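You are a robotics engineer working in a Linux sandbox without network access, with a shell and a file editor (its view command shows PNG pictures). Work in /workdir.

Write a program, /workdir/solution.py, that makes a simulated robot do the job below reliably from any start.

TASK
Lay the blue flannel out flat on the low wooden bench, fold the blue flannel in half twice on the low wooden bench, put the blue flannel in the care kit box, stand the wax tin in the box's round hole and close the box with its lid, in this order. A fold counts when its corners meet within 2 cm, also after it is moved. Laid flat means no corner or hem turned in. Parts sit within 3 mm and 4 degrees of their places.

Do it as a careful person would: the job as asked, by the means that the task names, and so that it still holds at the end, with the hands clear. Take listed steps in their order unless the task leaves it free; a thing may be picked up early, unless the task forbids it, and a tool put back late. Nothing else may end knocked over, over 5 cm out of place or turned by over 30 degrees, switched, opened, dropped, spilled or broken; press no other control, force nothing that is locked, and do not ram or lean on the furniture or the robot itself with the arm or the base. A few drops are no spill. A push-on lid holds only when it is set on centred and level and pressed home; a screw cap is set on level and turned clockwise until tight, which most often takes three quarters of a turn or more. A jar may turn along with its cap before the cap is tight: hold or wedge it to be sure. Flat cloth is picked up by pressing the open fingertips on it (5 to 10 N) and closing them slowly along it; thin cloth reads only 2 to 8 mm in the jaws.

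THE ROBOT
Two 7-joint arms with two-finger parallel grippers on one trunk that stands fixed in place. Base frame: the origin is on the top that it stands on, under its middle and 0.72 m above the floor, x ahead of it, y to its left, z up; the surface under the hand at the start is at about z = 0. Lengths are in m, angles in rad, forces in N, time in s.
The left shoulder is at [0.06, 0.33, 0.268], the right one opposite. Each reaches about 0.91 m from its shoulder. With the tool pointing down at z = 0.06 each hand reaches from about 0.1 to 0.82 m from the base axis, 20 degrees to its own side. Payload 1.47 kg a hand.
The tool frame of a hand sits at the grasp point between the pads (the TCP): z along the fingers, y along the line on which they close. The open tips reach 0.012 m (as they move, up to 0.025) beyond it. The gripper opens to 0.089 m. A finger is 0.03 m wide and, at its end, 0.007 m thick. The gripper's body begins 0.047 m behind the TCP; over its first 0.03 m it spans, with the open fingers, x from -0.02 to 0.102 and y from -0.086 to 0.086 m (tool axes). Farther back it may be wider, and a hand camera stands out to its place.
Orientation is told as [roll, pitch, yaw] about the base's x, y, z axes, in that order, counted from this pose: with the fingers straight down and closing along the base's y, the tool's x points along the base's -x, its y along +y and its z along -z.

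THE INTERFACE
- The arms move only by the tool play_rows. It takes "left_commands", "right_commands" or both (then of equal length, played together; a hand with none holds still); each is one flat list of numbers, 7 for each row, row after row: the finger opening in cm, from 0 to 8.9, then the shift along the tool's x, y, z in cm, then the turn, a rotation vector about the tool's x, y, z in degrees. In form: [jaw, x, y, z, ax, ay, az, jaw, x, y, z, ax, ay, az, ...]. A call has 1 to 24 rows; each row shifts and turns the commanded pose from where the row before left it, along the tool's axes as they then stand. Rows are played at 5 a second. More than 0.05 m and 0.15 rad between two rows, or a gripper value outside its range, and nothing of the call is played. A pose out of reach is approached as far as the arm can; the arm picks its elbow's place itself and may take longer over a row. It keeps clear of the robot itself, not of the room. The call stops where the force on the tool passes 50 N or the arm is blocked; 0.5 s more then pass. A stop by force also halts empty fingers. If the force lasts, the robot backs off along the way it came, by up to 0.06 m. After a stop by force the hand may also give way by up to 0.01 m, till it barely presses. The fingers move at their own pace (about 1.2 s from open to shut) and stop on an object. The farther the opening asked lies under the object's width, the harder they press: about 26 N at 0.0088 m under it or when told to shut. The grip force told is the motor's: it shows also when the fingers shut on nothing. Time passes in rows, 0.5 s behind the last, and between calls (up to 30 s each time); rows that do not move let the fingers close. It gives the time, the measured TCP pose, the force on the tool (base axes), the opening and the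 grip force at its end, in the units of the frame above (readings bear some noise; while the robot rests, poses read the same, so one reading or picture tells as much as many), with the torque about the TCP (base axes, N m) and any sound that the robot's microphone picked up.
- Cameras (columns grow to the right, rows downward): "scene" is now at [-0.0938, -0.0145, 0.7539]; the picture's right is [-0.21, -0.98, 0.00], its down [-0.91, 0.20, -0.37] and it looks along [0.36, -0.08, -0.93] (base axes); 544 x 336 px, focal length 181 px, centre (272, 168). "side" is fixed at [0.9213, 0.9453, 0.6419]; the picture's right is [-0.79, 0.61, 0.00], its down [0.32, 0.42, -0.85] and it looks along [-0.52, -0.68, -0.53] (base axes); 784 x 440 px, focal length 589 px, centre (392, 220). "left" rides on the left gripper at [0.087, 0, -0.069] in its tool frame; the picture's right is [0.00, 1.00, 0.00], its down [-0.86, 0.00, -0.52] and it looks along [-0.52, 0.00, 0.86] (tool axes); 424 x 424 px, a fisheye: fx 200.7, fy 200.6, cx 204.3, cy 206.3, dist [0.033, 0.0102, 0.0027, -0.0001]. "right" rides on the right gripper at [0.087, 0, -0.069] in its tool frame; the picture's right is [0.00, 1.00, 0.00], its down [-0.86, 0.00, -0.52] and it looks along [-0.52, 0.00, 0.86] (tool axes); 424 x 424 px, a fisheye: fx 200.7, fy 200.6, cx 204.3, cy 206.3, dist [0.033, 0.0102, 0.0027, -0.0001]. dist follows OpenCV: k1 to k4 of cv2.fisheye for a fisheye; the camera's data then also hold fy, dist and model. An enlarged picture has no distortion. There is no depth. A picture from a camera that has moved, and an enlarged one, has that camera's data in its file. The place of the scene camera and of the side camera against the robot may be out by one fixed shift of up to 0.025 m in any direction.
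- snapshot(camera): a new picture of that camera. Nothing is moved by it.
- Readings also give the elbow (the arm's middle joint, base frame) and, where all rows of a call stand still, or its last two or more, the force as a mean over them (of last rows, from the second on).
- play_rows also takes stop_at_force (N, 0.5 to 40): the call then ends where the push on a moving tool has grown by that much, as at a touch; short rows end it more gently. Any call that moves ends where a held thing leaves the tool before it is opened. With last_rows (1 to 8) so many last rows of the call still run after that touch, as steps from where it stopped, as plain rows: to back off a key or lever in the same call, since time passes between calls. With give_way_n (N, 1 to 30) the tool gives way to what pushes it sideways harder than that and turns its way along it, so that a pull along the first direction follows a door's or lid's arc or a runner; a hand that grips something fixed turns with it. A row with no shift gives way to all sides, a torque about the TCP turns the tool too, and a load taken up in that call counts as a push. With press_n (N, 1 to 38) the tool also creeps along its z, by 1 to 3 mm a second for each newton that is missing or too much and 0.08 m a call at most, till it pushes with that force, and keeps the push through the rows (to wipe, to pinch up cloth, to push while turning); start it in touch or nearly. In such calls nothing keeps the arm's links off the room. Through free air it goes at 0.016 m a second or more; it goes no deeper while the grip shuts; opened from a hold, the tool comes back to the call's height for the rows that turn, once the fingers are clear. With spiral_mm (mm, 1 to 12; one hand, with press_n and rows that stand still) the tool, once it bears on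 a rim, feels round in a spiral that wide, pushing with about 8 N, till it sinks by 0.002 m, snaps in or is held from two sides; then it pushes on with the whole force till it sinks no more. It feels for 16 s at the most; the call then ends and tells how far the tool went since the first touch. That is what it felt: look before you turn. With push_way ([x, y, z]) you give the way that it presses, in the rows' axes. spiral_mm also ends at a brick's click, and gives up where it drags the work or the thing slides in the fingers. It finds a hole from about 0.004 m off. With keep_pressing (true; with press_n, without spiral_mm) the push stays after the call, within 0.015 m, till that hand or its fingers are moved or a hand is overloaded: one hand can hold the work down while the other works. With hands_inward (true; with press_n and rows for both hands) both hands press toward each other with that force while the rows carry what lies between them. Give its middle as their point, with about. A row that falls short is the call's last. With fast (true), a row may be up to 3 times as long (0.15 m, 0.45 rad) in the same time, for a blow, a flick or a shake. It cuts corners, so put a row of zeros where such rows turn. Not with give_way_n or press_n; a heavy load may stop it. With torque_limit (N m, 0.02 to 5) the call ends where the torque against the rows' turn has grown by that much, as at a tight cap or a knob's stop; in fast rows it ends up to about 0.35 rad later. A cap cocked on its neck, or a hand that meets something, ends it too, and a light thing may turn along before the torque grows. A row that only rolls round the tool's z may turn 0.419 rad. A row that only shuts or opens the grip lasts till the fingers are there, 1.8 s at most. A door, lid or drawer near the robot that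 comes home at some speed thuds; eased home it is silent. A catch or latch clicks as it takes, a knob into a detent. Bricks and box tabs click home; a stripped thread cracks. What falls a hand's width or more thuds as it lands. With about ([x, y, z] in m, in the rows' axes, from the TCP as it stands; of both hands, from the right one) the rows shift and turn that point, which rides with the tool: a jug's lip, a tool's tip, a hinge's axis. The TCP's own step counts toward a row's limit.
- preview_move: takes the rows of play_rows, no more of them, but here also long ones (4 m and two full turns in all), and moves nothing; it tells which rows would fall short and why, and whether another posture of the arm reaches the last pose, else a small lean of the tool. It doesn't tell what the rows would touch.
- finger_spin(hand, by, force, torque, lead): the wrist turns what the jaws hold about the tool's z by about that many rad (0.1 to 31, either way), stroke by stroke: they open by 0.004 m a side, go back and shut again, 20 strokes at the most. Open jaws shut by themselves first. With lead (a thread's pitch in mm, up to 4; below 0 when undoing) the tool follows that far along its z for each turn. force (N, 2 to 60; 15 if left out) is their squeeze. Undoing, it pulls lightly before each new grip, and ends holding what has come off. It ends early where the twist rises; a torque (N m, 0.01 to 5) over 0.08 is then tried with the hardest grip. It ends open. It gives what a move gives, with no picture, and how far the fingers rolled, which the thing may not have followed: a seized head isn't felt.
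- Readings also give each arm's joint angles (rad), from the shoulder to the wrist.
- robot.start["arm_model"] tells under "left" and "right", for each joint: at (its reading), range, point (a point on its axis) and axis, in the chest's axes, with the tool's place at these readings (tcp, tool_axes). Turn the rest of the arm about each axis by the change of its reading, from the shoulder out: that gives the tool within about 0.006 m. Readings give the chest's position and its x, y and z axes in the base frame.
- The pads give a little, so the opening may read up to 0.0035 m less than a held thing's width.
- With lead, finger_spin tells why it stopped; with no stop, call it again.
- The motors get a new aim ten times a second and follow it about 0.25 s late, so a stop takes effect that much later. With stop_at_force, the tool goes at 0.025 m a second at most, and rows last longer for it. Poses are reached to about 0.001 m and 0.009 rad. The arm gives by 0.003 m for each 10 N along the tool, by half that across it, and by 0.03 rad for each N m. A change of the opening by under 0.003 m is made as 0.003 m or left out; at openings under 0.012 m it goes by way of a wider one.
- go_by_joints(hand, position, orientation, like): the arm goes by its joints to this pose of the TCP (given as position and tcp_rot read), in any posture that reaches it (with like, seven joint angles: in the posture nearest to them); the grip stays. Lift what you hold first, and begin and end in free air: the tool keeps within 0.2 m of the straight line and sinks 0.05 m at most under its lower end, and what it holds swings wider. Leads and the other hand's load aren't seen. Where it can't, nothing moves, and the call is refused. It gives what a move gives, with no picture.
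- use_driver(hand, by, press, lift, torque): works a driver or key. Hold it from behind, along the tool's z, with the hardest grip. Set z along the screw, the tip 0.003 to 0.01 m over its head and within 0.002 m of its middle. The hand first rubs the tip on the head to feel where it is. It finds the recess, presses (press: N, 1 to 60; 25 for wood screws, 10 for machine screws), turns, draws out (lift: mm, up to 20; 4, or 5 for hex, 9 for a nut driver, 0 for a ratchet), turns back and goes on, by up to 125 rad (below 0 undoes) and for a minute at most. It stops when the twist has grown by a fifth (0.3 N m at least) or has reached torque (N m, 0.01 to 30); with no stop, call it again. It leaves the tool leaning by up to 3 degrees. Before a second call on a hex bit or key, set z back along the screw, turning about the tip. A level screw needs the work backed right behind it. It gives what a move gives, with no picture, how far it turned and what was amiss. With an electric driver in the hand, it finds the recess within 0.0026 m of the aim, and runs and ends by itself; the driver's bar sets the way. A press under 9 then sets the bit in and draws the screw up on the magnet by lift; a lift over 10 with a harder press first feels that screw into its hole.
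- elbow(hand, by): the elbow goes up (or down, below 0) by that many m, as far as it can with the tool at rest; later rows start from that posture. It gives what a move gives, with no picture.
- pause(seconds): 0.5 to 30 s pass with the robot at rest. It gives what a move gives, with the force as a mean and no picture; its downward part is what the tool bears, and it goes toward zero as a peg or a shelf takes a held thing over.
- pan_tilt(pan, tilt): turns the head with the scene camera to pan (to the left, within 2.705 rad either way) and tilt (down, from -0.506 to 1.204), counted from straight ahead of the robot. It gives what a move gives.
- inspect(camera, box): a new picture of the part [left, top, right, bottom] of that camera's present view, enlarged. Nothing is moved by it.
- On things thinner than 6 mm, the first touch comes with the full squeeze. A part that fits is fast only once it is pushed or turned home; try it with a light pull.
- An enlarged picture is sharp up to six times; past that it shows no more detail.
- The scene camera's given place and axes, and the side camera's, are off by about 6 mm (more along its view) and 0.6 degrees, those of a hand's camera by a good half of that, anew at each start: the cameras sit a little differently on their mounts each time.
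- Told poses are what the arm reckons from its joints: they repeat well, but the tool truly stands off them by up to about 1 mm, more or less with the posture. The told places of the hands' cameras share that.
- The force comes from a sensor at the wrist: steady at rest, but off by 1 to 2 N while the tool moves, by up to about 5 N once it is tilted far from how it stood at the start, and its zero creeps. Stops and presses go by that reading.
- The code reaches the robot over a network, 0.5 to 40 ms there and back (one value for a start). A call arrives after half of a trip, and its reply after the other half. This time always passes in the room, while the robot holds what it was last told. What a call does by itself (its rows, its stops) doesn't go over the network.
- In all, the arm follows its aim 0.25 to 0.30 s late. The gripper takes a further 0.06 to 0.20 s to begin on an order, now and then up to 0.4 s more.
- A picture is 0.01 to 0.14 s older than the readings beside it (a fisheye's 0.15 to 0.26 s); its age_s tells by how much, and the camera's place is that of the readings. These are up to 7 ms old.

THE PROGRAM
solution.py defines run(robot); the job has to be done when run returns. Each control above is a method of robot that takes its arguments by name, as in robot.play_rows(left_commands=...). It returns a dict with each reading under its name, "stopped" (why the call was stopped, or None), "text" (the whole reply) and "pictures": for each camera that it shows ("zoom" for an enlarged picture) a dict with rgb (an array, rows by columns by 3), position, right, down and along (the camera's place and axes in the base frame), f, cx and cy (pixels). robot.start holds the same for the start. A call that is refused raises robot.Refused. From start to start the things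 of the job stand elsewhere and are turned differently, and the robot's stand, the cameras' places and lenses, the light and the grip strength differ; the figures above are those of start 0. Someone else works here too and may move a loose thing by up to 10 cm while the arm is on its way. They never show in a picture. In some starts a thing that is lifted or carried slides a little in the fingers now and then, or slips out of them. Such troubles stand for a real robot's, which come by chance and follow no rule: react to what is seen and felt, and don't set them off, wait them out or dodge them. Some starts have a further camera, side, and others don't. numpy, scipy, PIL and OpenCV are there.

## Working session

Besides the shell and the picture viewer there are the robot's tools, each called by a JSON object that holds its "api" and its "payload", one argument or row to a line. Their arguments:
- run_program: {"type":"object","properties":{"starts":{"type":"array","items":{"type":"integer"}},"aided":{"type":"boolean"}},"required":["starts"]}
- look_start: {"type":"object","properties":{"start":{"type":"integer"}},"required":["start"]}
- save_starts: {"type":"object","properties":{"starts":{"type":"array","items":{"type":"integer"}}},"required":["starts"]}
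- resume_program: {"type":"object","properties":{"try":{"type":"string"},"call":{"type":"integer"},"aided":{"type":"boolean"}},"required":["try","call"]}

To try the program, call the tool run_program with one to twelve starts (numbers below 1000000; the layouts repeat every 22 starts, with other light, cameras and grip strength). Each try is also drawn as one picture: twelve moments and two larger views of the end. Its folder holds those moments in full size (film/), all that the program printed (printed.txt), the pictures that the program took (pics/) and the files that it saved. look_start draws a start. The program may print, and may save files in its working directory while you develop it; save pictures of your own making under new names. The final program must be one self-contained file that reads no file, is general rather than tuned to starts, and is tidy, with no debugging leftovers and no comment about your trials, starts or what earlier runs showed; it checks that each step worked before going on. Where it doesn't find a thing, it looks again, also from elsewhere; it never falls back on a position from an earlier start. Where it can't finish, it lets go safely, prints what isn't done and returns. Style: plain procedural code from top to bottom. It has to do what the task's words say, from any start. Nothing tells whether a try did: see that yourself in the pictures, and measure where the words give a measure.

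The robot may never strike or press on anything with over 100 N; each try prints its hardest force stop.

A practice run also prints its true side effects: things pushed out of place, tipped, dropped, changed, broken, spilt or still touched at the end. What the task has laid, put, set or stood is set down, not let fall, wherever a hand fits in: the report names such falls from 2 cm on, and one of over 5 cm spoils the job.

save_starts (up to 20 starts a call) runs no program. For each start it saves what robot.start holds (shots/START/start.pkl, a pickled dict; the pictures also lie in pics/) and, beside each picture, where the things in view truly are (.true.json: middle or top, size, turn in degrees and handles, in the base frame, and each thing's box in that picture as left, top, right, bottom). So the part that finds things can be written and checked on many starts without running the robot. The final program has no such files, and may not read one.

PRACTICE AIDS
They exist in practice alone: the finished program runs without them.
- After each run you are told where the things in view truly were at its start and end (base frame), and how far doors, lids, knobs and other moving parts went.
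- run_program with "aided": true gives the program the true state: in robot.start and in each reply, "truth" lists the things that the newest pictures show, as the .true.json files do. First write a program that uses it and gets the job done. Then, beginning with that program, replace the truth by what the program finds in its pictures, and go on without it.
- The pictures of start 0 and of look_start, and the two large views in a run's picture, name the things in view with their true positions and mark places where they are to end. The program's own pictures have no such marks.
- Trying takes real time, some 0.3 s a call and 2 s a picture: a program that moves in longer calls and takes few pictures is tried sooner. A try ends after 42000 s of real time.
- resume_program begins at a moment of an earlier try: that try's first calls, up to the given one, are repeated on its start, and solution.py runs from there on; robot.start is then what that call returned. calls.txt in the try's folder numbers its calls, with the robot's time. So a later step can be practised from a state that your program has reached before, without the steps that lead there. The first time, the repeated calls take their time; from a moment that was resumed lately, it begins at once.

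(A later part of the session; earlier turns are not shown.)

```bash
cd /workdir && cat mock.py; sed -n 1,70p /tmp/mock0/log.txt | cut -c1-260
```

```text
"""Kinematic stand-in for the robot with a crude renderer: lets all code paths run and checks row limits."""
import sys,pickle,numpy as np,glob,json,os,cv2
from scipy.spatial.transform import Rotation as Rot
R0=np.diag([-1.,1,-1])
rng=np.random.default_rng(0)
TEX=1+0.12*cv2.GaussianBlur(rng.normal(size=(1600,1600)),(0,0),2)*5
def H(a): return np.array([np.cos(a),np.sin(a)])
def rect(c,yaw,a,b): u,v=H(yaw)*a/2,H(yaw+np.pi/2)*b/2; return np.array([u+v,v-u,-u-v,u-v])+c[:2]
class Mock:
    class Refused(Exception): pass
    def __init__(s,i):
        s.start=pickle.load(open(f'/workdir/shots/{i}/start.pkl','rb')); th={}
        for f in glob.glob(f'/workdir/shots/{i}/pics/*.true.json'):
            for t in json.load(open(f))['things']: th[t['name']]=t
        s.r={k:v for k,v in s.start.items() if k!='pictures'}
        s.box=np.r_[np.array(th['care kit box inside']['top'][:2])+[-.0248,.0248],np.pi/4,0]
        s.lid=np.r_[th['maple box lid']['centre'][:2],np.radians(th['maple box lid']['yaw']),0]; s.tin=np.r_[th['red wax tin']['centre'][:2],0,0]
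        oc=np.array(th['blue flannel']['own_corners'])[:,:2]; d=oc[2]-oc[3]; n=np.array([d[1],-d[0]])/np.linalg.norm(d)*0.13
        s.cloth=np.array([oc[3]+n,oc[2]+n,oc[2],oc[3]]); s.own=None; s.held=None; s.cam=s.start['pictures']['left']; s.tell(); s.start['truth']=s.r['truth']; s.start['pictures']={}
    def tell(s):
        oc=np.c_[s.cloth if s.own is None else s.own,[0]*4]
        s.r['truth']=[dict(name='blue flannel',own_corners=oc.tolist(),centre=[*s.cloth.mean(0),0],top_z=.01,lies_open=.99)]+[dict(name=n,centre=[*p[:2],p[3]],yaw=np.degrees(p[2]),tilt=0) for n,p in(('care kit box',s.box),('maple box lid',s.lid),('red wax tin',s.tin))]
    def pose(s,h): return np.array(s.r[h+'_position']),Rot.from_euler('xyz',s.r[h+'_tcp_rot']).as_matrix()@R0
    def play_rows(s,fast=False,**k):
        s.r['stopped']=None
        for h in('left','right'):
            if h+'_commands' not in k: continue
            rows=np.array(k[h+'_commands']).reshape(-1,7); assert len(rows)<=24
            p,R=s.pose(h); q=list(s.r[h+'_joint angles']); sh=np.array([.06,.33 if h=='left' else -.33]); q[2]=0
            for r in rows:
                m=3 if fast else 1
                assert np.linalg.norm(r[1:4])<=5*m and np.radians(np.linalg.norm(r[4:]))<=.15*m and 0<=r[0]<=8.9,r
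                a0=np.arctan2(*(p[:2]-sh)[::-1]); dp=R@r[1:4]/100; p=p+dp;R=R@Rot.from_rotvec(r[4:],degrees=True).as_matrix()
                q[6]+=(-np.radians(r[6])-(np.arctan2(*(p[:2]-sh)[::-1])-a0))*(1 if h=='left' else -1)
                w=p-0.0*R[:,2]-0.3*R[:,2]; d=np.linalg.norm([np.linalg.norm(w[:2]-sh)-0.076,w[2]-0.321])
                if d>0.655 or abs(q[6])>3.05: print('  !! out of range',h,p.round(3),round(d,3),round(q[6],2))
                if h=='left':
                    if s.held is not None: s.held+=[dp[0],dp[1],-np.radians(r[6]),dp[2]]
                    if r[0]>0.1: s.held=None
                    elif s.held is None:
                        for t in(s.tin,s.lid):
                            if np.linalg.norm(t[:2]-p[:2])<.01 and p[2]<t[3]+.05: s.held=t
            if k.get('stop_at_force') in (3,4) and h=='left':
                dz=(0.053 if s.held is s.lid else 0.018 if s.held is s.tin else 0.048 if s.lid[3]>0.02 else 0.036)+0.025-p[2]; p=p+[0,0,dz]
                if s.held is not None: s.held[3]+=dz
            s.r[h+'_position']=list(p);s.r[h+'_tcp_rot']=list(Rot.from_matrix(R@R0).as_euler('xyz'));s.r[h+'_joint angles']=q
            s.r[h+'_grip_width']=max(rows[-1,0]/100,.0025) if s.held is None or h=='right' else (.051 if s.held is s.tin else .02);s.r[h+'_grasp_force']=25
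        s.r['clock']+=len(rows)*.2+.5
        return dict(s.r,pictures={})
    def go_by_joints(s,hand,position,orientation,like):
        p0,R0_=s.pose(hand); s.r['stopped']=None; s.r[hand+'_joint angles']=list(like); s.r[hand+'_position']=list(position); s.r[hand+'_tcp_rot']=list(orientation); s.r['clock']+=1.5
        p,R=s.pose(hand); sh=np.array([.06,.33 if hand=='left' else -.33]); w=p-0.3*R[:,2]; d=np.linalg.norm([np.linalg.norm(w[:2]-sh)-0.076,w[2]-0.321])
        if d>0.655 or abs(like[6])>3.05: print('  !! joints out of range',hand,p.round(3),round(d,3),round(like[6],2))
        if hand=='left' and s.held is not None: s.held+=[*(p-p0)[:2],np.arctan2(R[1,0],R[0,0])-np.arctan2(R0_[1,0],R0_[0,0]),(p-p0)[2]]
        return dict(s.r,pictures={})
    def pause(s,seconds): return dict(s.r,pictures={})
    def camera(s,h):
        p,R=s.pose(h); al=np.array([-.52,0,.854]); return dict(s.cam,position=p+R@[.087,0,-.069],right=R[:,1],along=R@al,down=R@np.cross(al,[0,1,0]))
    def render(s,c):
        eye,d=s.g['rays'](c,np.stack(np.meshgrid(np.arange(424.),np.arange(424.)),-1),np.zeros(6)); d[...,2]=np.minimum(d[...,2],-1e-3)
        at=lambda z:(eye+d*((z-eye[2])/d[...,2:]))[...,:2]
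        def loc(p,z): q=at(z+p[3])-p[:2]; return q@H(p[2]),q@H(p[2]+np.pi/2)
        ij=((at(0)+.5)*1000).astype(int)%1600; im=TEX[ij[...,0],ij[...,1]][...,None]*np.array([160,120,90.])
        u,v=loc(s.box,.005); ins=(abs(u)<.106)&(abs(v)<.141); im[ins]=(65,80,65); im[ins&(v>.065)]=(130,75,55)
        u,v=loc(s.box,.01); im[(abs(u)<.106)&(abs(v-.103)<.038)&(np.hypot(u,v-.104)>.027)]=(225,185,115)
        q=at(.002); e=np.roll(s.cloth,-1,0)-s.cloth; cr=np.array([e[k,0]*(q[...,1]-s.cloth[k,1])-e[k,1]*(q[...,0]-s.cloth[k,0]) for k in range(4)])
        im[(cr>0).all(0)|(cr<0).all(0)]=(70,120,190)
        for z in np.linspace(0.005,.044,12):
            u,v=loc(s.box,z); o=np.maximum(abs(u)-.106,abs(v)-.141); im[(o<0)&(o>-.006)]=(130,75,55)
        u,v=loc(s.tin,.031); im[np.hypot(u,v)<.026]=(130,120,115)
        u,v=loc(s.lid,.01); im[(abs(u)<.106)&(abs(v)<.141)]=(225,185,115)
        u,v=loc(s.lid,.025); im[np.hypot(u,v)<.01]=(170,120,20)
        s.tell(); return dict(c,rgb=np.clip(cv2.GaussianBlur(im,(0,0),.7),0,255).astype(np.uint8))
    def snapshot(s,camera): p=s.render(s.camera(camera)); return dict(s.r,pictures={camera:p})
    def inspect(s,camera,box):
        assert min(box)>=0 and max(box)<=424,box
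        c=s.camera(camera); _,d=s.g['rays'](c,np.array([[(box[0]+box[2])/2,(box[1]+box[3])/2]]),np.zeros(6)); al=d[0]; ri=np.cross(c['down'],al); ri/=np.linalg.norm(ri)
        p=s.render(dict(position=c['position'],along=al,right=ri,down=np.cross(al,ri),f=212/np.tan((box[2]-box[0])/400),cx=212,cy=212)); return dict(s.r,pictures={'zoom':p})
def hook(g,m):
    def after(name,f):
        o=g[name]
        def w(*a,**k): r=o(*a,**k); f(r,*a); m.tell(); return r
        g[name]=w
    AT=g['AT']; ang=g['angle_of']
    def sp(r,plan): m.cloth=rect(plan['centre'],ang(plan['along']),.296,.28)
    def st(r,view): m.cloth=rect(m.cloth.mean(0),ang(m.cloth[0]-m.cloth[1]),.296,.296)
    def fo(r,grips,take,middle,way,*a): m.cloth=rect(middle,ang(way),.148,.296 if take is g['pinch'] else .15)
    def bo(r,*a): m.cloth=rect(m.box[:2]+.035*H(-np.pi/4),m.box[2],.15,.15)
    after('lay_out',sp); after('fold',fo); after('into_box',bo); after('stretch_hem',st)
    o=g['second_corner']
    def sc(first,corner,near,bite):
        p=corner['point']; d=(near-p)/np.linalg.norm(near-p); n=np.array([-d[1],d[0]])*(1-2*corner['side'])*.12
        m.cloth=np.array([p,p+.26*d,p+.26*d+n,p+n]); m.tell(); return o(first,corner,near,bite)
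    g['second_corner']=sc
if __name__=='__main__':
    for i in sys.argv[1:]:
        os.makedirs('/tmp/mock'+i,exist_ok=True);os.chdir('/tmp/mock'+i)
        if os.path.exists('log.txt'): os.remove('log.txt')
        g={};exec(compile(open('/workdir/solution.py').read(),'/workdir/solution.py','exec'),g);m=Mock(int(i));m.g=g;hook(g,m);g['run'](m);print(i,*g['STAT'])
[   0.0     0] 0 {'inset': 0.012, 'hemward': 0, 'stroke n': 4, 'side': 1, 'inside': 0.03, 'limit': 400, 'tries': 5, 'land1': ((0.242, 0.155, 0.0), (0.117, 0.111, 0.0), (0.025, 0.02, 0.0), (0, 0.009, 0.0)), 'land2': ((0.235, 0.151, 0.0), (0.11, 0.107, 0.165), (
[  16.9     2] calibration 2277 2271 0.0513414980528662 [ 0.014  -0.0058 -0.0023 -0.0137 -0.0258 -0.0221]
[  16.9     3] rough [0.6875 0.1825 0.0147] 0.7796333
[  16.9     3] fit [0.6864 0.1839 0.786  0.044  0.     0.    ] 247 249 bias 0.07 scatter 0.47
[  16.9     3] check box close share 1.00 err mm [0.2 0.1] deg 0.0 z 0.044 [0. 0.] true [np.float64(0.6861999999999999), np.float64(0.1838), np.float64(0.0)] 0
[  16.9     4] rough [ 0.2625 -0.2575  0.01  ] 0.3166277
[  16.9     5] fit [ 0.2629 -0.256   0.8894  0.01    0.      0.    ] 115 115 bias 0.26 scatter 0.42
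[  16.9     5] check lid close share 1.00 err mm [-0.1  0. ] deg -0.0 z 0.01 [0. 0.] true [np.float64(0.263), np.float64(-0.256), np.float64(0.0)] 0
[  16.9     5] rough [ 0.147 -0.087  0.031] 0.24839039
[  16.9     5] fit [ 0.146 -0.088  0.     0.031  0.     0.   ] 40 40 bias -0.05 scatter 0.21
[  16.9     5] check tin close share 1.00 err mm [ 0. -0.] deg 0.0 z 0.031 [0. 0.] true [np.float64(0.146), np.float64(-0.088), np.float64(0.0)] 0
[  19.1     6] shape share 0.290 [0.1302 0.1304 0.1918 0.1925] rect 0.131 0.193 gap 0.0020
[  19.1     6] seen None true [[0.42393579475585635, -0.08790070435974269, 0.0], [0.5579357947558563, 0.04909929564025732, 0.0], [0.465, 0.14, 0.0], [0.331, 0.003, 0.0]] 0.99 0.01
[  27.9     7] corners [('1', array([0.5585, 0.0491]), np.float64(0.0)), ('2', array([0.465 , 0.1404]), np.float64(0.0)), ('3', array([0.331 , 0.0034]), np.float64(0.0)), ('0', array([ 0.4239, -0.0887]), np.float64(0.1))]
[  27.9     8] work place [0.36 0.08] [0.7071 0.7071] room 0.04947945461719109 arms 0.029933126937824267
[  27.9     8] pair 0.2022741406447405 left {'left': {'point': array([0.465 , 0.1404]), 'hems': array([[-0.6931, -0.7209],
       [ 0.7099, -0.7043]]), 'doubt': np.float64(0.0), 'side': 0, 'grip': array([ 0.4646,  0.1227,  0.007 , -2.3366, -0.    ,  0.    ,  0.04  ])}, 'right': {'point': array([0.331 , 0.0034]), 'hems': array([[ 0.7095, -0.7047],
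       [ 0.7065,  0.7077]]), 'doubt': np.float64(0.0), 'side': 1, 'grip': array([ 0.3487,  0.0041,  0.007 ,  0.7862, -0.    ,  0.    ,  0.04  ])}} [ 0.5165  0.1757  0.03   -2.3366 -0.      0.      0.    ] True
[  33.9     8] bite left [ 0.4646  0.1227  0.007  -2.3366  0.     -0.      0.    ] F [0.1, 0.0, 0.0] w 0.0025 25 q [np.float64(0.4735414023017235), 0.1, 0, 2.1, 0, 0.9, np.float64(1.278583365723513)]
[  44.0    10] calibration 3756 3744 0.04877469115580069 [-0.0057 -0.0096 -0.0038 -0.0321  0.0173 -0.0123]
[  44.0    11] corners [('1', array([0.3349, 0.0074]), np.float64(0.0)), ('2', array([ 0.4214, -0.0767]), np.float64(0.0))]
[  44.0    11] work place [0.36 0.08] [0.7071 0.7071] room 0.04947945461719109 arms 0.029933126937824267
[  44.0    11] second 0.0 {'point': array([0.3349, 0.0074]), 'hems': array([[ 0.7084, -0.7058],
       [ 0.6904,  0.7234]]), 'doubt': np.float64(0.0), 'side': 1, 'grip': array([ 0.3526,  0.0085,  0.007 ,  0.8088, -0.    ,  0.    ,  0.04  ])} True
[  50.0    11] bite right [ 0.3526  0.0085  0.007  -2.3328  0.     -0.      0.    ] F [0.0, -0.1, -0.1] w 0.0025 25 q [np.float64(0.8580635604863722), 0.1, 0, 2.1, 0, 0.9, np.float64(0.04928046733044589)]
[  59.0    11] span 0.285 [-0.07 -0.07 -0.07 -0.07 -0.07 -0.07 -0.07 -0.07 -0.07]
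[  69.6    11] shape share 0.957 [0.2801 0.2805 0.2952 0.2953] rect 0.281 0.296 gap 0.0015
[  69.6    11] seen None true [[0.36565685424949246, 0.28364675298172604, 0.0], [0.1563532470182744, 0.07434314575050799, 0.0], [0.35434314575050774, -0.12364675298172534, 0.0], [0.5636467529817257, 0.08565685424949271, 0.0]] 0.99 0.01
[  81.4    12] shape share 1.015 [0.2963 0.2965 0.2966 0.2969] rect 0.298 0.298 gap 0.0019
[  81.4    12] seen 0 true [[0.3600000000000001, 0.2893036072312184, 0.0], [0.15069639276878205, 0.08000000000000036, 0.0], [0.3600000000000001, -0.1293036072312177, 0.0], [0.5693036072312181, 0.08000000000000033, 0.0]] 0.99 0.01
[  81.4    12] strip 1 [0.38 0.03] 105.0 [0.0223 0.0309 0.0154]
[  81.4    12] strip -1 [0.38 0.04] 38.0 [0.0309 0.0307 0.0061]
[  81.4    12] Traceback (most recent call last):
  File "/workdir/solution.py", line 1593, in pack_flannel
    ways[0] = fold_first(view)
              ~~~~~~~~~~^^^^^^
  File "/workdir/solution.py", line 1523, in fold_first
    fold(grips, pinch, middle, way, V["land1"])
    ~~~~^^^^^^^^^^^^^^^^^^^^^^^^^^^^^^^^^^^^^^^
  File "/workdir/mock.py", line 82, in w
    def w(*a,**k): r=o(*a,**k); f(r,*a); m.tell(); return r
                     ~^^^^^^^^
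  File "/workdir/solution.py", line 1498, in fold
    raise Trouble("the hands have no room to fold")
Trouble: the hands have no room to fold

[  93.8    13] rough [0.6875 0.1825 0.0147] 0.7796333
[  93.8    13] fit [0.6864 0.1839 0.786  0.044  0.     0.    ] 247 249 bias 0.07 scatter 0.47
[  93.8    13] check box sweep share 1.00 err mm [0.2 0.1] deg 0.0 z 0.044 [0. 0.] true [np.float64(0.6861999999999999), np.float64(0.1838), np.float64(0.0)] 0
[  93.8    15] rough [ 0.2625 -0.2575  0.01  ] 0.3166277
[  93.8    15] fit [ 0.2629 -0.256   0.8894  0.01    0.      0.    ] 115 115 bias 0.26 scatter 0.42
[  93.8    15] check lid sweep share 1.00 err mm [-0.1  0. ] deg -0.0 z 0.01 [0. 0.] true [np.float64(0.263), np.float64(-0.256), np.float64(0.0)] 0
[  93.8    15] rough [ 0.147 -0.087  0.031] 0.24839039
[  93.8    15] fit [ 0.146 -0.088  0.     0.031  0.     0.   ] 40 40 bias -0.05 scatter 0.21
[  93.8    15] check tin sweep share 1.00 err mm [ 0. -0.] deg 0.0 z 0.031 [0. 0.] true [np.float64(0.146), np.float64(-0.088), np.float64(0.0)] 0
[  96.0    16] shape share 1.014 [0.2956 0.296  0.2962 0.2966] rect 0.297 0.297 gap 0.0015
[  96.0    16] seen 0 true [[0.3600000000000001, 0.2893036072312184, 0.0], [0.15069639276878205, 0.08000000000000036, 0.0], [0.3600000000000001, -0.1293036072312177, 0.0], [0.5693036072312181, 0.08000000000000033, 0.0]] 0.99 0.01
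[  96.0    16] strip 1 [0.38 0.03] 105.0 [0.0223 0.0309 0.0152]
[  96.0    16] strip -1 [0.38 0.04] 37.0 [0.0309 0.0309 0.0061]
[  96.0    16] fold paths {'left': array([[ 0.4563,  0.1764,  0.007 , -2.3568,  0.    ,  0.    ,  0.045 ],
       [ 0.4563,  0.1764,  0.155 , -2.3568,  0.    ,  0.    ,  0.    ],
       [ 0.4904,  0.2094,  0.155 , -1.8332,  0.    ,  0.    ,  0.    ],
       [ 0.5151,  0.2071,  0.155 , -1.3096,  0.    ,  0.    ,  0.    ],
       [ 0.3943,  0.1748,  0.111 , -1.3096,  0.    ,  0.    ,  0.    ],
       [ 0.3055,  0.1511,  0.02  , -1.3096,  0.    ,  0.    ,  0.    ],
       [ 0.2813,  0.1446,  0.009 , -1.3096,  0.    ,  0.    ,  0.    ]]), 'right': array([[ 0.2635, -0.0161,  0.007 , -2.3568,  0.    ,  0.    ,  0.045 ],
       [ 0.2635, -0.0161,  0.155 , -2.3568,  0.    ,  0.    ,  0.    ],
       [ 0.4198, -0.0537,  0.155 , -1.8332,  0.    ,  0.    ,  0.    ],
       [ 0.5854, -0.0561,  0.155 , -1.3096,  0.    ,  0.    ,  0.    ],
       [ 0.4647, -0.0884,  0.111 , -1.3096,  0.    ,  0.    ,  0.    ],
```

```bash
cd /workdir && sed -n 70,90p /tmp/mock0/log.txt | cut -c1-220; cat src/vis.py; cat src/rigid.py
```

```text
       [ 0.4647, -0.0884,  0.111 , -1.3096,  0.    ,  0.    ,  0.    ],
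       [ 0.3758, -0.1121,  0.02  , -1.3096,  0.    ,  0.    ,  0.    ],
       [ 0.3517, -0.1186,  0.009 , -1.3096,  0.    ,  0.    ,  0.    ]])} 0.08599343516505539
[ 103.5    16] bite left [ 0.4563  0.1764  0.007  -2.3568  0.     -0.      0.    ] F [0.1, 0.0, 0.0] w 0.0025 25 q [np.float64(0.3697730576726049), 0.1, 0, 2.1, 0, 0.9, np.float64(1.1545858943274956)]
[ 103.5    16] bite right [ 0.2635 -0.0161  0.007  -2.3568  0.     -0.      0.    ] F [0.0, -0.1, -0.1] w 0.0025 25 q [np.float64(0.9955277771255095), 0.1, 0, 2.1, 0, 0.9, np.float64(0.210714940470619)]
[ 108.4    16] bite left [ 0.5151  0.2071  0.155  -1.3096  0.     -0.      0.    ] F [0.1, 0.0, 0.0] w 0.0025 25 q [np.float64(0.3697730576726049), 0.1, 0, 2.1, 0, 0.9, np.float64(2.0957431171649654)]
[ 108.4    16] bite right [ 0.5854 -0.0561  0.155  -1.3096  0.     -0.      0.    ] F [0.0, -0.1, -0.1] w 0.0025 25 q [np.float64(0.9955277771255095), 0.1, 0, 2.1, 0, 0.9, np.float64(-1.3514601939326834)]
[ 118.8    17] shape share 0.509 [0.1479 0.1479 0.2961 0.2963] rect 0.149 0.297 gap 0.0017
[ 118.8    17] seen 1 true [[0.3467318261152895, -0.13209018664427702, 0.0], [0.4897112449845956, -0.09386865109433455, 0.0], [0.4132681738847107, 0.19209018664427763, 0.0], [0.2702887550154046, 0.15386865109433517, 0.0]
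[ 118.8    17] fold paths {'left': array([[ 0.4351,  0.0448,  0.012 , -2.8801, -0.0646,  0.2415,  0.08  ],
       [ 0.4351,  0.0448,  0.151 , -2.8801, -0.0646,  0.2415,  0.    ],
       [ 0.4119,  0.1314,  0.151 , -2.8801, -0.0646,  0.2415,  0.    ],
       [ 0.3887,  0.2179,  0.151 , -2.8801, -0.0646,  0.2415,  0.    ],
       [ 0.421 ,  0.0972,  0.107 , -2.8593,  0.0911,  0.2843,  0.    ],
       [ 0.443 ,  0.0151,  0.023 , -2.8092,  0.4518,  0.393 ,  0.    ],
       [ 0.4495, -0.0091,  0.012 , -2.8092,  0.4518,  0.393 ,  0.    ]]), 'right': array([[ 0.3249,  0.0153,  0.012 ,  0.2615,  0.0646, -0.2415,  0.08  ],
       [ 0.3249,  0.0153,  0.151 ,  0.2615,  0.0646, -0.2415,  0.    ],
       [ 0.3017,  0.1019,  0.151 ,  0.2615,  0.0646, -0.2415,  0.    ],
       [ 0.2785,  0.1884,  0.151 ,  0.2615,  0.0646, -0.2415,  0.    ],
       [ 0.3108,  0.0677,  0.107 ,  0.2407,  0.221 , -0.2008,  0.    ],
       [ 0.3328, -0.0144,  0.023 ,  0.1906,  0.5877, -0.1148,  0.    ],

# ---------------------------------------------------------------- cameras

MOUNT = {"left": np.zeros(6), "right": np.zeros(6)}


def frame(pic, mount=None):
    """Place and axes (columns: right, down, along) of a picture's camera, with the mount's error taken out."""
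    axes = np.stack([pic["right"], pic["down"], pic["along"]], 1)
    if mount is None:
        mount = MOUNT.get(pic.get("camera"), np.zeros(6))
    return pic["position"] + axes @ mount[:3], axes @ Rot.from_rotvec(mount[3:]).as_matrix()


def bend(pic, t):
    k = pic["dist"]
    return t * (1 + k[0] * t**2 + k[1] * t**4 + k[2] * t**6 + k[3] * t**8)


def project(pic, points, mount=None):
    eye, axes = frame(pic, mount)
    d = (np.asarray(points, float) - eye) @ axes
    if pic.get("model") == "fisheye":
        r = np.hypot(d[..., 0], d[..., 1]) + 1e-12
        scale = bend(pic, np.arctan2(r, d[..., 2])) / r
    else:
        scale = 1 / np.maximum(d[..., 2], 1e-6)
    return d[..., :2] * scale[..., None] * [pic["f"], pic.get("fy", pic["f"])] + [pic["cx"] - HALF_PX, pic["cy"] - HALF_PX]


def rays(pic, pixels, mount=None):
    eye, axes = frame(pic, mount)
    xy = (np.asarray(pixels, float) - [pic["cx"] - HALF_PX, pic["cy"] - HALF_PX]) / [pic["f"], pic.get("fy", pic["f"])]
    if pic.get("model") == "fisheye":
        r = np.linalg.norm(xy, axis=-1, keepdims=True) + 1e-12
        grid = np.linspace(0, 1.5, 600)
        xy = xy / r * np.tan(np.interp(r, bend(pic, grid), grid))
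    d = np.concatenate([xy, np.ones_like(xy[..., :1])], -1) @ axes.T
    return eye, d / np.linalg.norm(d, axis=-1, keepdims=True)


def on_plane(pic, pixels, z, mount=None):
    eye, d = rays(pic, pixels, mount)
    return eye + d * ((z - eye[2]) / d[..., 2:])


def clear_view(pic, pixels):
    """Which pixels show the room, and not the gripper or the lens's rim."""
    u, v = pixels[..., 0], pixels[..., 1]
    h, w = pic["rgb"].shape[:2]
    ok = (u >= 1) & (v >= 1) & (u <= w - 2) & (v <= h - 2)
    if pic.get("model") == "fisheye":
        ok &= (np.hypot(u - pic["cx"], v - pic["cy"]) < 212) & (v < pic["cy"] + 22)
    return ok


def top_view(pic, centre, half, z, cell=0.001):
    """The picture laid on the plane at height z: image (rows along x, columns along y), valid mask, cell centres."""
    steps = (np.arange(int(round(2 * half / cell))) + 0.5) * cell - half
    x, y = np.meshgrid(centre[0] + steps, centre[1] + steps, indexing="ij")
    points = np.stack([x, y, np.full_like(x, z)], -1)
    uv = project(pic, points).astype(np.float32)
    image = cv2.remap(np.ascontiguousarray(pic["rgb"], np.float32), uv[..., 0], uv[..., 1], cv2.INTER_CUBIC)
    return np.clip(image, 0, 255), clear_view(pic, uv), points


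def peak_offset(a, b, c):
    return 0.5 * (a - c) / min(a - 2 * b + c, -1e-9)


def long_edges(fine, valid):
    """Where a band-passed view shows the outlines of things, as against the small marks of the bench."""
    strong = ((np.abs(fine) > 0.07) & valid).astype(np.uint8)
    _, labels, stats, _ = cv2.connectedComponentsWithStats(strong)
    long = np.maximum(stats[:, cv2.CC_STAT_WIDTH], stats[:, cv2.CC_STAT_HEIGHT]) > 35
    long[0] = False
    return long[labels]


def calibrate(camera, pics, centre):
    """Finds how a camera really sits on its hand, from the bench's marks as several pictures show them."""
    size, reach = 11, 15
    matches = []
    views = []
    for pic in pics:
        image, valid, points = top_view(pic, centre, 0.32, 0.0)
        grey = np.log(image.mean(2) + 8)
        fine = cv2.GaussianBlur(grey, (0, 0), 1.3) - cv2.GaussianBlur(grey, (0, 0), 6)
        valid &= np.linalg.norm(points[..., :2] - pic["position"][:2], axis=-1) < 1.3 * pic["position"][2]
        valid &= (image[..., 0] > image[..., 2]) & ~long_edges(fine, valid)
        views.append((fine, cv2.erode(valid.astype(np.uint8), np.ones((2 * size + 5,) * 2), borderValue=0)))
    for a, b in combinations(range(len(pics)), 2):
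        both = views[a][1] & views[b][1] & (camera in (pics[a]["camera"], pics[b]["camera"]))
        both[:size + reach] = both[-size - reach:] = both[:, :size + reach] = both[:, -size - reach:] = 0
        spots = cv2.goodFeaturesToTrack(views[a][0], 120, 0.001, 14, mask=both, blockSize=9)
        for j, i in ([] if spots is None else spots[:, 0].astype(int)):
            patch = views[a][0][i - size:i + size + 1, j - size:j + size + 1]
            wide = size + reach
            score = cv2.matchTemplate(views[b][0][i - wide:i + wide + 1, j - wide:j + wide + 1], patch, cv2.TM_CCOEFF_NORMED)
            m, n = np.unravel_index(score.argmax(), score.shape)
            rivals = score[np.hypot(*(np.indices(score.shape) - [[[m]], [[n]]])) > 4.5].max()
            if score[m, n] < max(0.7, rivals + 0.15) or not (0 < m < 2 * reach and 0 < n < 2 * reach):
                continue
            shift = [m - reach + peak_offset(*score[m - 1:m + 2, n]), n - reach + peak_offset(*score[m, n - 1:n + 2]), 0]
            matches.append((a, b, project(pics[a], points[i, j]), project(pics[b], points[i, j] + 0.001 * np.array(shift))))
    if len(matches) < 20:
        return False
    index = np.array([m[:2] for m in matches])
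    pixels = np.array([m[2:] for m in matches])

    def misfit(mount):
        seen = np.zeros((len(matches), 2, 2))
        for k, pic in enumerate(pics):
            seen[index == k] = on_plane(pic, pixels[index == k], 0.0, mount if pic["camera"] == camera else None)[:, :2]
        return np.r_[(seen[:, 0] - seen[:, 1]).ravel() * 1000, mount[:3] * 100, mount[3:] * 60]

    mount = np.zeros(6)
    for scale in (3.0, 1.0, 0.4):
        mount = least_squares(misfit, mount, loss="cauchy", f_scale=scale, x_scale=0.003).x
    agree = np.linalg.norm(misfit(mount)[:-6].reshape(-1, 2), axis=1) < 1.0
    log("calibration", len(matches), agree.sum(), np.median(np.abs(misfit(mount)[:-6])), mount * 1000)
    if agree.sum() < 15:
        return False
    MOUNT[camera] = mount
    return True

# ---------------------------------------------------------------- seeing the box, the lid and the tin
# A place is [x, y, yaw, z, tilt about its x, tilt about its y]. The box's own y points to the end with the round hole.

BOX = np.array([0.212, 0.282])   # the lid has the same outline
RIM, WALL, INSERT, FLOOR = 0.044, 0.006, 0.010, 0.005
HOLE = np.array([0.0, 0.104, INSERT - RIM])
LID_TOP, LID_SEATED = 0.010, 0.048
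TIN_RADIUS, TIN_TOP, HOLE_RADIUS = 0.026, 0.031, 0.027
MAST_RADIUS = 0.07               # of the foot of the mast that carries the robot's head
YELLOW, BLUISH = np.array([-1.0, 2.0, -1.0]), np.array([-1.0, 0.0, 1.0])
MAPLE = YELLOW + [0, 0.25, 0]
BENCH = np.zeros(3)              # the logarithm of the bench's colour


def learn_bench(pics):
    colours = []
    for pic in pics:
        image, valid, _ = top_view(pic, pic["position"], 0.25, 0.0, 0.005)
        colours.append(np.log(image[valid] + 3))
    colours = np.vstack(colours)
    level = colours.mean(1, keepdims=True)
    BENCH[:] = np.median(colours - level, 0) + np.median(level)


def mosaic(pics, centre, half, z, cell):
    """The colours of a plane against the bench's, each cell from the picture that sees it most steeply."""
    best, colour = 0.0, 0.0
    for pic in pics:
        image, valid, points = top_view(pic, centre, half, z, cell)
        valid &= segment_gap(pic["position"][:2], points[..., :2], np.zeros(2), np.zeros(2)) > MAST_RADIUS
        steep = valid / np.linalg.norm(points - pic["position"], axis=-1)
        colour = np.where((steep > best)[..., None], np.log(cv2.GaussianBlur(image, (0, 0), 0.7) + 3) - BENCH, colour)
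        best = np.maximum(best, steep)
    return colour.astype(np.float32), points


def ramp(value, low, high):
    return np.clip((value - low) / (high - low), 0, 1).astype(np.float32)


def mean_over(grid, patch):
    return cv2.filter2D(grid.astype(np.float32), -1, (patch / patch.sum()).astype(np.float32), borderType=cv2.BORDER_CONSTANT)


def patch_axes(half, cell, yaw):
    steps = np.arange(-round(half / cell), round(half / cell) + 1) * cell
    xy = np.stack(np.meshgrid(steps, steps, indexing="ij"), -1)
    return xy @ heading(yaw), xy @ left_of(heading(yaw))


def stands_out(value, u, v, out, band):
    """By how much the value inside an outline passes the one outside it, on nearly all sides. out: the distance from the outline."""
    sector = np.floor(np.arctan2(v, u) / (np.pi / 4)) % 8
    steps = np.sort([mean_over(value, (sector == k) & (out > -band) & (out < 0)) - mean_over(value, (sector == k) & (out > 0) & (out < band))
                     for k in range(8)], 0)
    return np.maximum(np.minimum(steps[:7].mean(0), 2 * steps[2]), 0)


def best_of(scores, points, yaws, z, least):
    k, i, j = np.unravel_index(np.argmax(scores), np.shape(scores))
    log("rough", points[i, j], scores[k][i, j])
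    return np.r_[points[i, j, :2], yaws[k], z, 0, 0] if scores[k][i, j] > least else None


def rough_lid(pics, centre, half, z):
    """A maple rectangle with a brass knob in its middle."""
    colour, points = mosaic(pics, centre, half, z, 0.005)
    brass = ramp(colour @ YELLOW, 0.35, 0.6) * ramp(colour[..., 0], -0.9, -0.5)
    knob = cv2.dilate(cv2.blur(brass, (2, 2)), np.ones((11, 11)))
    yaws, scores = np.radians(np.arange(0, 180, 5)), []
    for yaw in yaws:
        u, v = patch_axes(0.21, 0.005, yaw)
        out = np.maximum(np.abs(u) - BOX[0] / 2, np.abs(v) - BOX[1] / 2)
        scores.append(stands_out(np.clip(colour @ MAPLE, -0.3, 0.5), u, v, out, 0.02) * (0.3 + 0.7 * knob))
    return best_of(scores, points, yaws, z, 0.08)


def lining(colour):
    """How far a colour is the green of the felt or the blue of the flannel."""
    return ramp(colour[..., 1] - colour[..., 0], 0.17, 0.27)


def rough_box(pics, centre, half, z):
    """A square of green felt, or of flannel, with a strip of maple along one side."""
    colour, points = mosaic(pics, centre, half, z / 3, 0.005)
    felt = lining(colour)
    wood = ramp(colour @ MAPLE, 0.0, 0.2) * (1 - felt)
    yaws, scores = np.radians(np.arange(0, 360, 5)), []
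    for yaw in yaws:
        u, v = patch_axes(0.21, 0.005, yaw)
        out = np.maximum(np.abs(u), np.abs(v + 0.035)) - 0.1
        square = mean_over(felt, out < 0) - mean_over(felt, (out > 0) & (out < 0.025))
        scores.append(np.maximum(square, 0) * np.sqrt(mean_over(wood, (np.abs(u) < 0.1) & (np.abs(v - 0.1) < 0.035)).clip(0, 1)))
    return best_of(scores, points, yaws, z, 0.3)


def rough_tin(pics, centre, half, z):
    """A disc of bare metal, which is less brown than the wood around it."""
    colour, points = mosaic(pics, centre, half, z, 0.002)
    u, v = patch_axes(0.04, 0.002, 0)
    out = np.hypot(u, v) - TIN_RADIUS
    bare = ramp(mean_over(lining(colour), out < -0.004), 0.5, 0.25)
    return best_of([stands_out(np.clip(colour @ BLUISH, -0.4, 0.4), u, v, out, 0.01) * bare], points, [0], z, 0.09)


def placed(place, local):
    """Points given in a thing's own axes, in the base frame."""
    turn = Rot.from_euler("z", place[2]) * Rot.from_rotvec([place[4], place[5], 0])
    return np.asarray(local, float) @ turn.as_matrix().T + place[[0, 1, 3]]


def rectangle_edges(size):
    """Points along the sides of a rectangle, and their outward normals."""
    points, normals = [], []
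    for normal in ([1, 0], [0, 1], [-1, 0], [0, -1]):
        way = left_of(np.array(normal))
        reach = np.abs(way) @ size / 2 - 0.012
        for along in np.linspace(-reach, reach, 22):
            points.append([*(normal * size / 2 + along * way), 0])
            normals.append([*normal, 0])
    return np.array(points), np.array(normals, float)


def circle_edges(radius):
    normals = np.c_[heading(np.linspace(0, 2 * np.pi, 40, endpoint=False)).T, np.zeros(40)]
    return radius * normals, normals


def find_steps(pic, points, normals, reach, tint):
    """For each point, the pixel nearby along its normal where the tint falls most sharply."""
    along = np.arange(-reach - 0.004, reach + 0.004, 0.0004)
    across = np.cross(normals, [0, 0, 1])[:, None, None] * np.linspace(-0.002, 0.002, 3)[:, None]
    uv = project(pic, points[:, None, None] + normals[:, None, None] * along[:, None, None] + across)
    colours = np.stack([map_coordinates(pic["rgb"][..., c].astype(float), [uv[..., 1], uv[..., 0]], order=1).mean(2) for c in range(3)], -1)
    step = -gaussian_filter1d(np.log(colours + 3) @ tint, min(1.5 + 300 * reach, 4.0), axis=1, order=1)
    top = step[:, 10:-10].argmax(1) + 10
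    offsets = [along[k] + 0.0004 * np.clip(peak_offset(*row[k - 1:k + 2]), -1, 1) for row, k in zip(step, top)]
    seen = clear_view(pic, uv[:, [10, -10], 1]).all(1)
    return project(pic, points + normals * np.array(offsets)[:, None]), seen, step.max(1) > 0.003


def fit_edges(pics, place, edges, tint, free, reaches):
    """Moves a place till the thing's edges lie where the pictures show them. edges gives their points and normals, in the
    thing's axes, for a camera's eye in those axes; the rows of free are the changes allowed. Returns the place and the share of the edges in view that agree."""
    place = np.array(place, float)
    for reach in reaches:
        local, normals, eyes, ways, in_view = [], [], [], [], 0
        for pic in pics:
            origin, eye = placed(place, [0, 0, 0]), frame(pic)[0]
            axes = placed(place, np.eye(3)) - origin
            points, outward = edges(axes @ (eye - origin))
            pixels, seen, clear = find_steps(pic, placed(place, points), outward @ axes, reach, tint)
            use, in_view = seen & clear, in_view + seen.sum()
            local, normals = local + list(points[use]), normals + list(outward[use])
            eyes, ways = eyes + [eye] * use.sum(), ways + list(rays(pic, pixels[use])[1])
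        if len(local) < 15:
            return place, 0.0

        def misfit(change):
            trial = place + change @ free
            axes = placed(trial, np.eye(3)) - placed(trial, [0, 0, 0])
            gap, way = (np.array(eyes) - placed(trial, local)) @ axes.T, np.array(ways) @ axes.T
            return ((gap - way * gap[:, 2:] / way[:, 2:]) * normals).sum(1) * 1000

        change = np.zeros(len(free))
        for scale in (400 * reach, 150 * reach + 0.3):
            change = least_squares(misfit, change, loss="cauchy", f_scale=scale, x_scale=0.01).x
        off = misfit(change)
        place += change @ free
    log("fit", place, len(off), in_view, "bias", np.median(off).round(2), "scatter", np.median(np.abs(off)).round(2))
    return place, (np.abs(off) < 2).sum() / in_view


def hollow(edges, eye, depth):
    """The edges of a hollow where its floor meets the walls that the eye sees, and along the top of the others."""
    points, normals = edges
    points[:, 2] -= depth * (((eye - points) * normals).sum(1) < 0)
    return points, normals


def box_edges(eye):
    """The dark walls against the floor inside and against the bench outside, with the normals pointing into the walls."""
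    inner, outer = rectangle_edges(BOX - 2 * WALL), rectangle_edges(BOX)
    inner = hollow(inner, eye, RIM - np.where(inner[0][:, 1] > 0.068, INSERT, FLOOR))
    outer = hollow((outer[0], -outer[1]), eye, RIM)
    return np.vstack([inner[0], outer[0]]), np.vstack([inner[1], outer[1]])


def fit_box(pics, place):
    return fit_edges(pics, place, box_edges, YELLOW, np.eye(6)[:3], (0.016, 0.007, 0.003))


def fit_lid(pics, place, free=np.eye(6)[:3]):
    return fit_edges(pics, place, lambda eye: rectangle_edges(BOX), MAPLE, free, (0.016, 0.007, 0.002))


def fit_tin(pics, place):
    return fit_edges(pics, place, lambda eye: circle_edges(TIN_RADIUS), BLUISH, np.eye(6)[:2], (0.008, 0.004, 0.002))


def fit_hole(pics, place):
    return fit_edges(pics, place, lambda eye: hollow(circle_edges(HOLE_RADIUS), eye, INSERT - FLOOR), -MAPLE, np.eye(6)[:2], (0.008, 0.004, 0.002))
```

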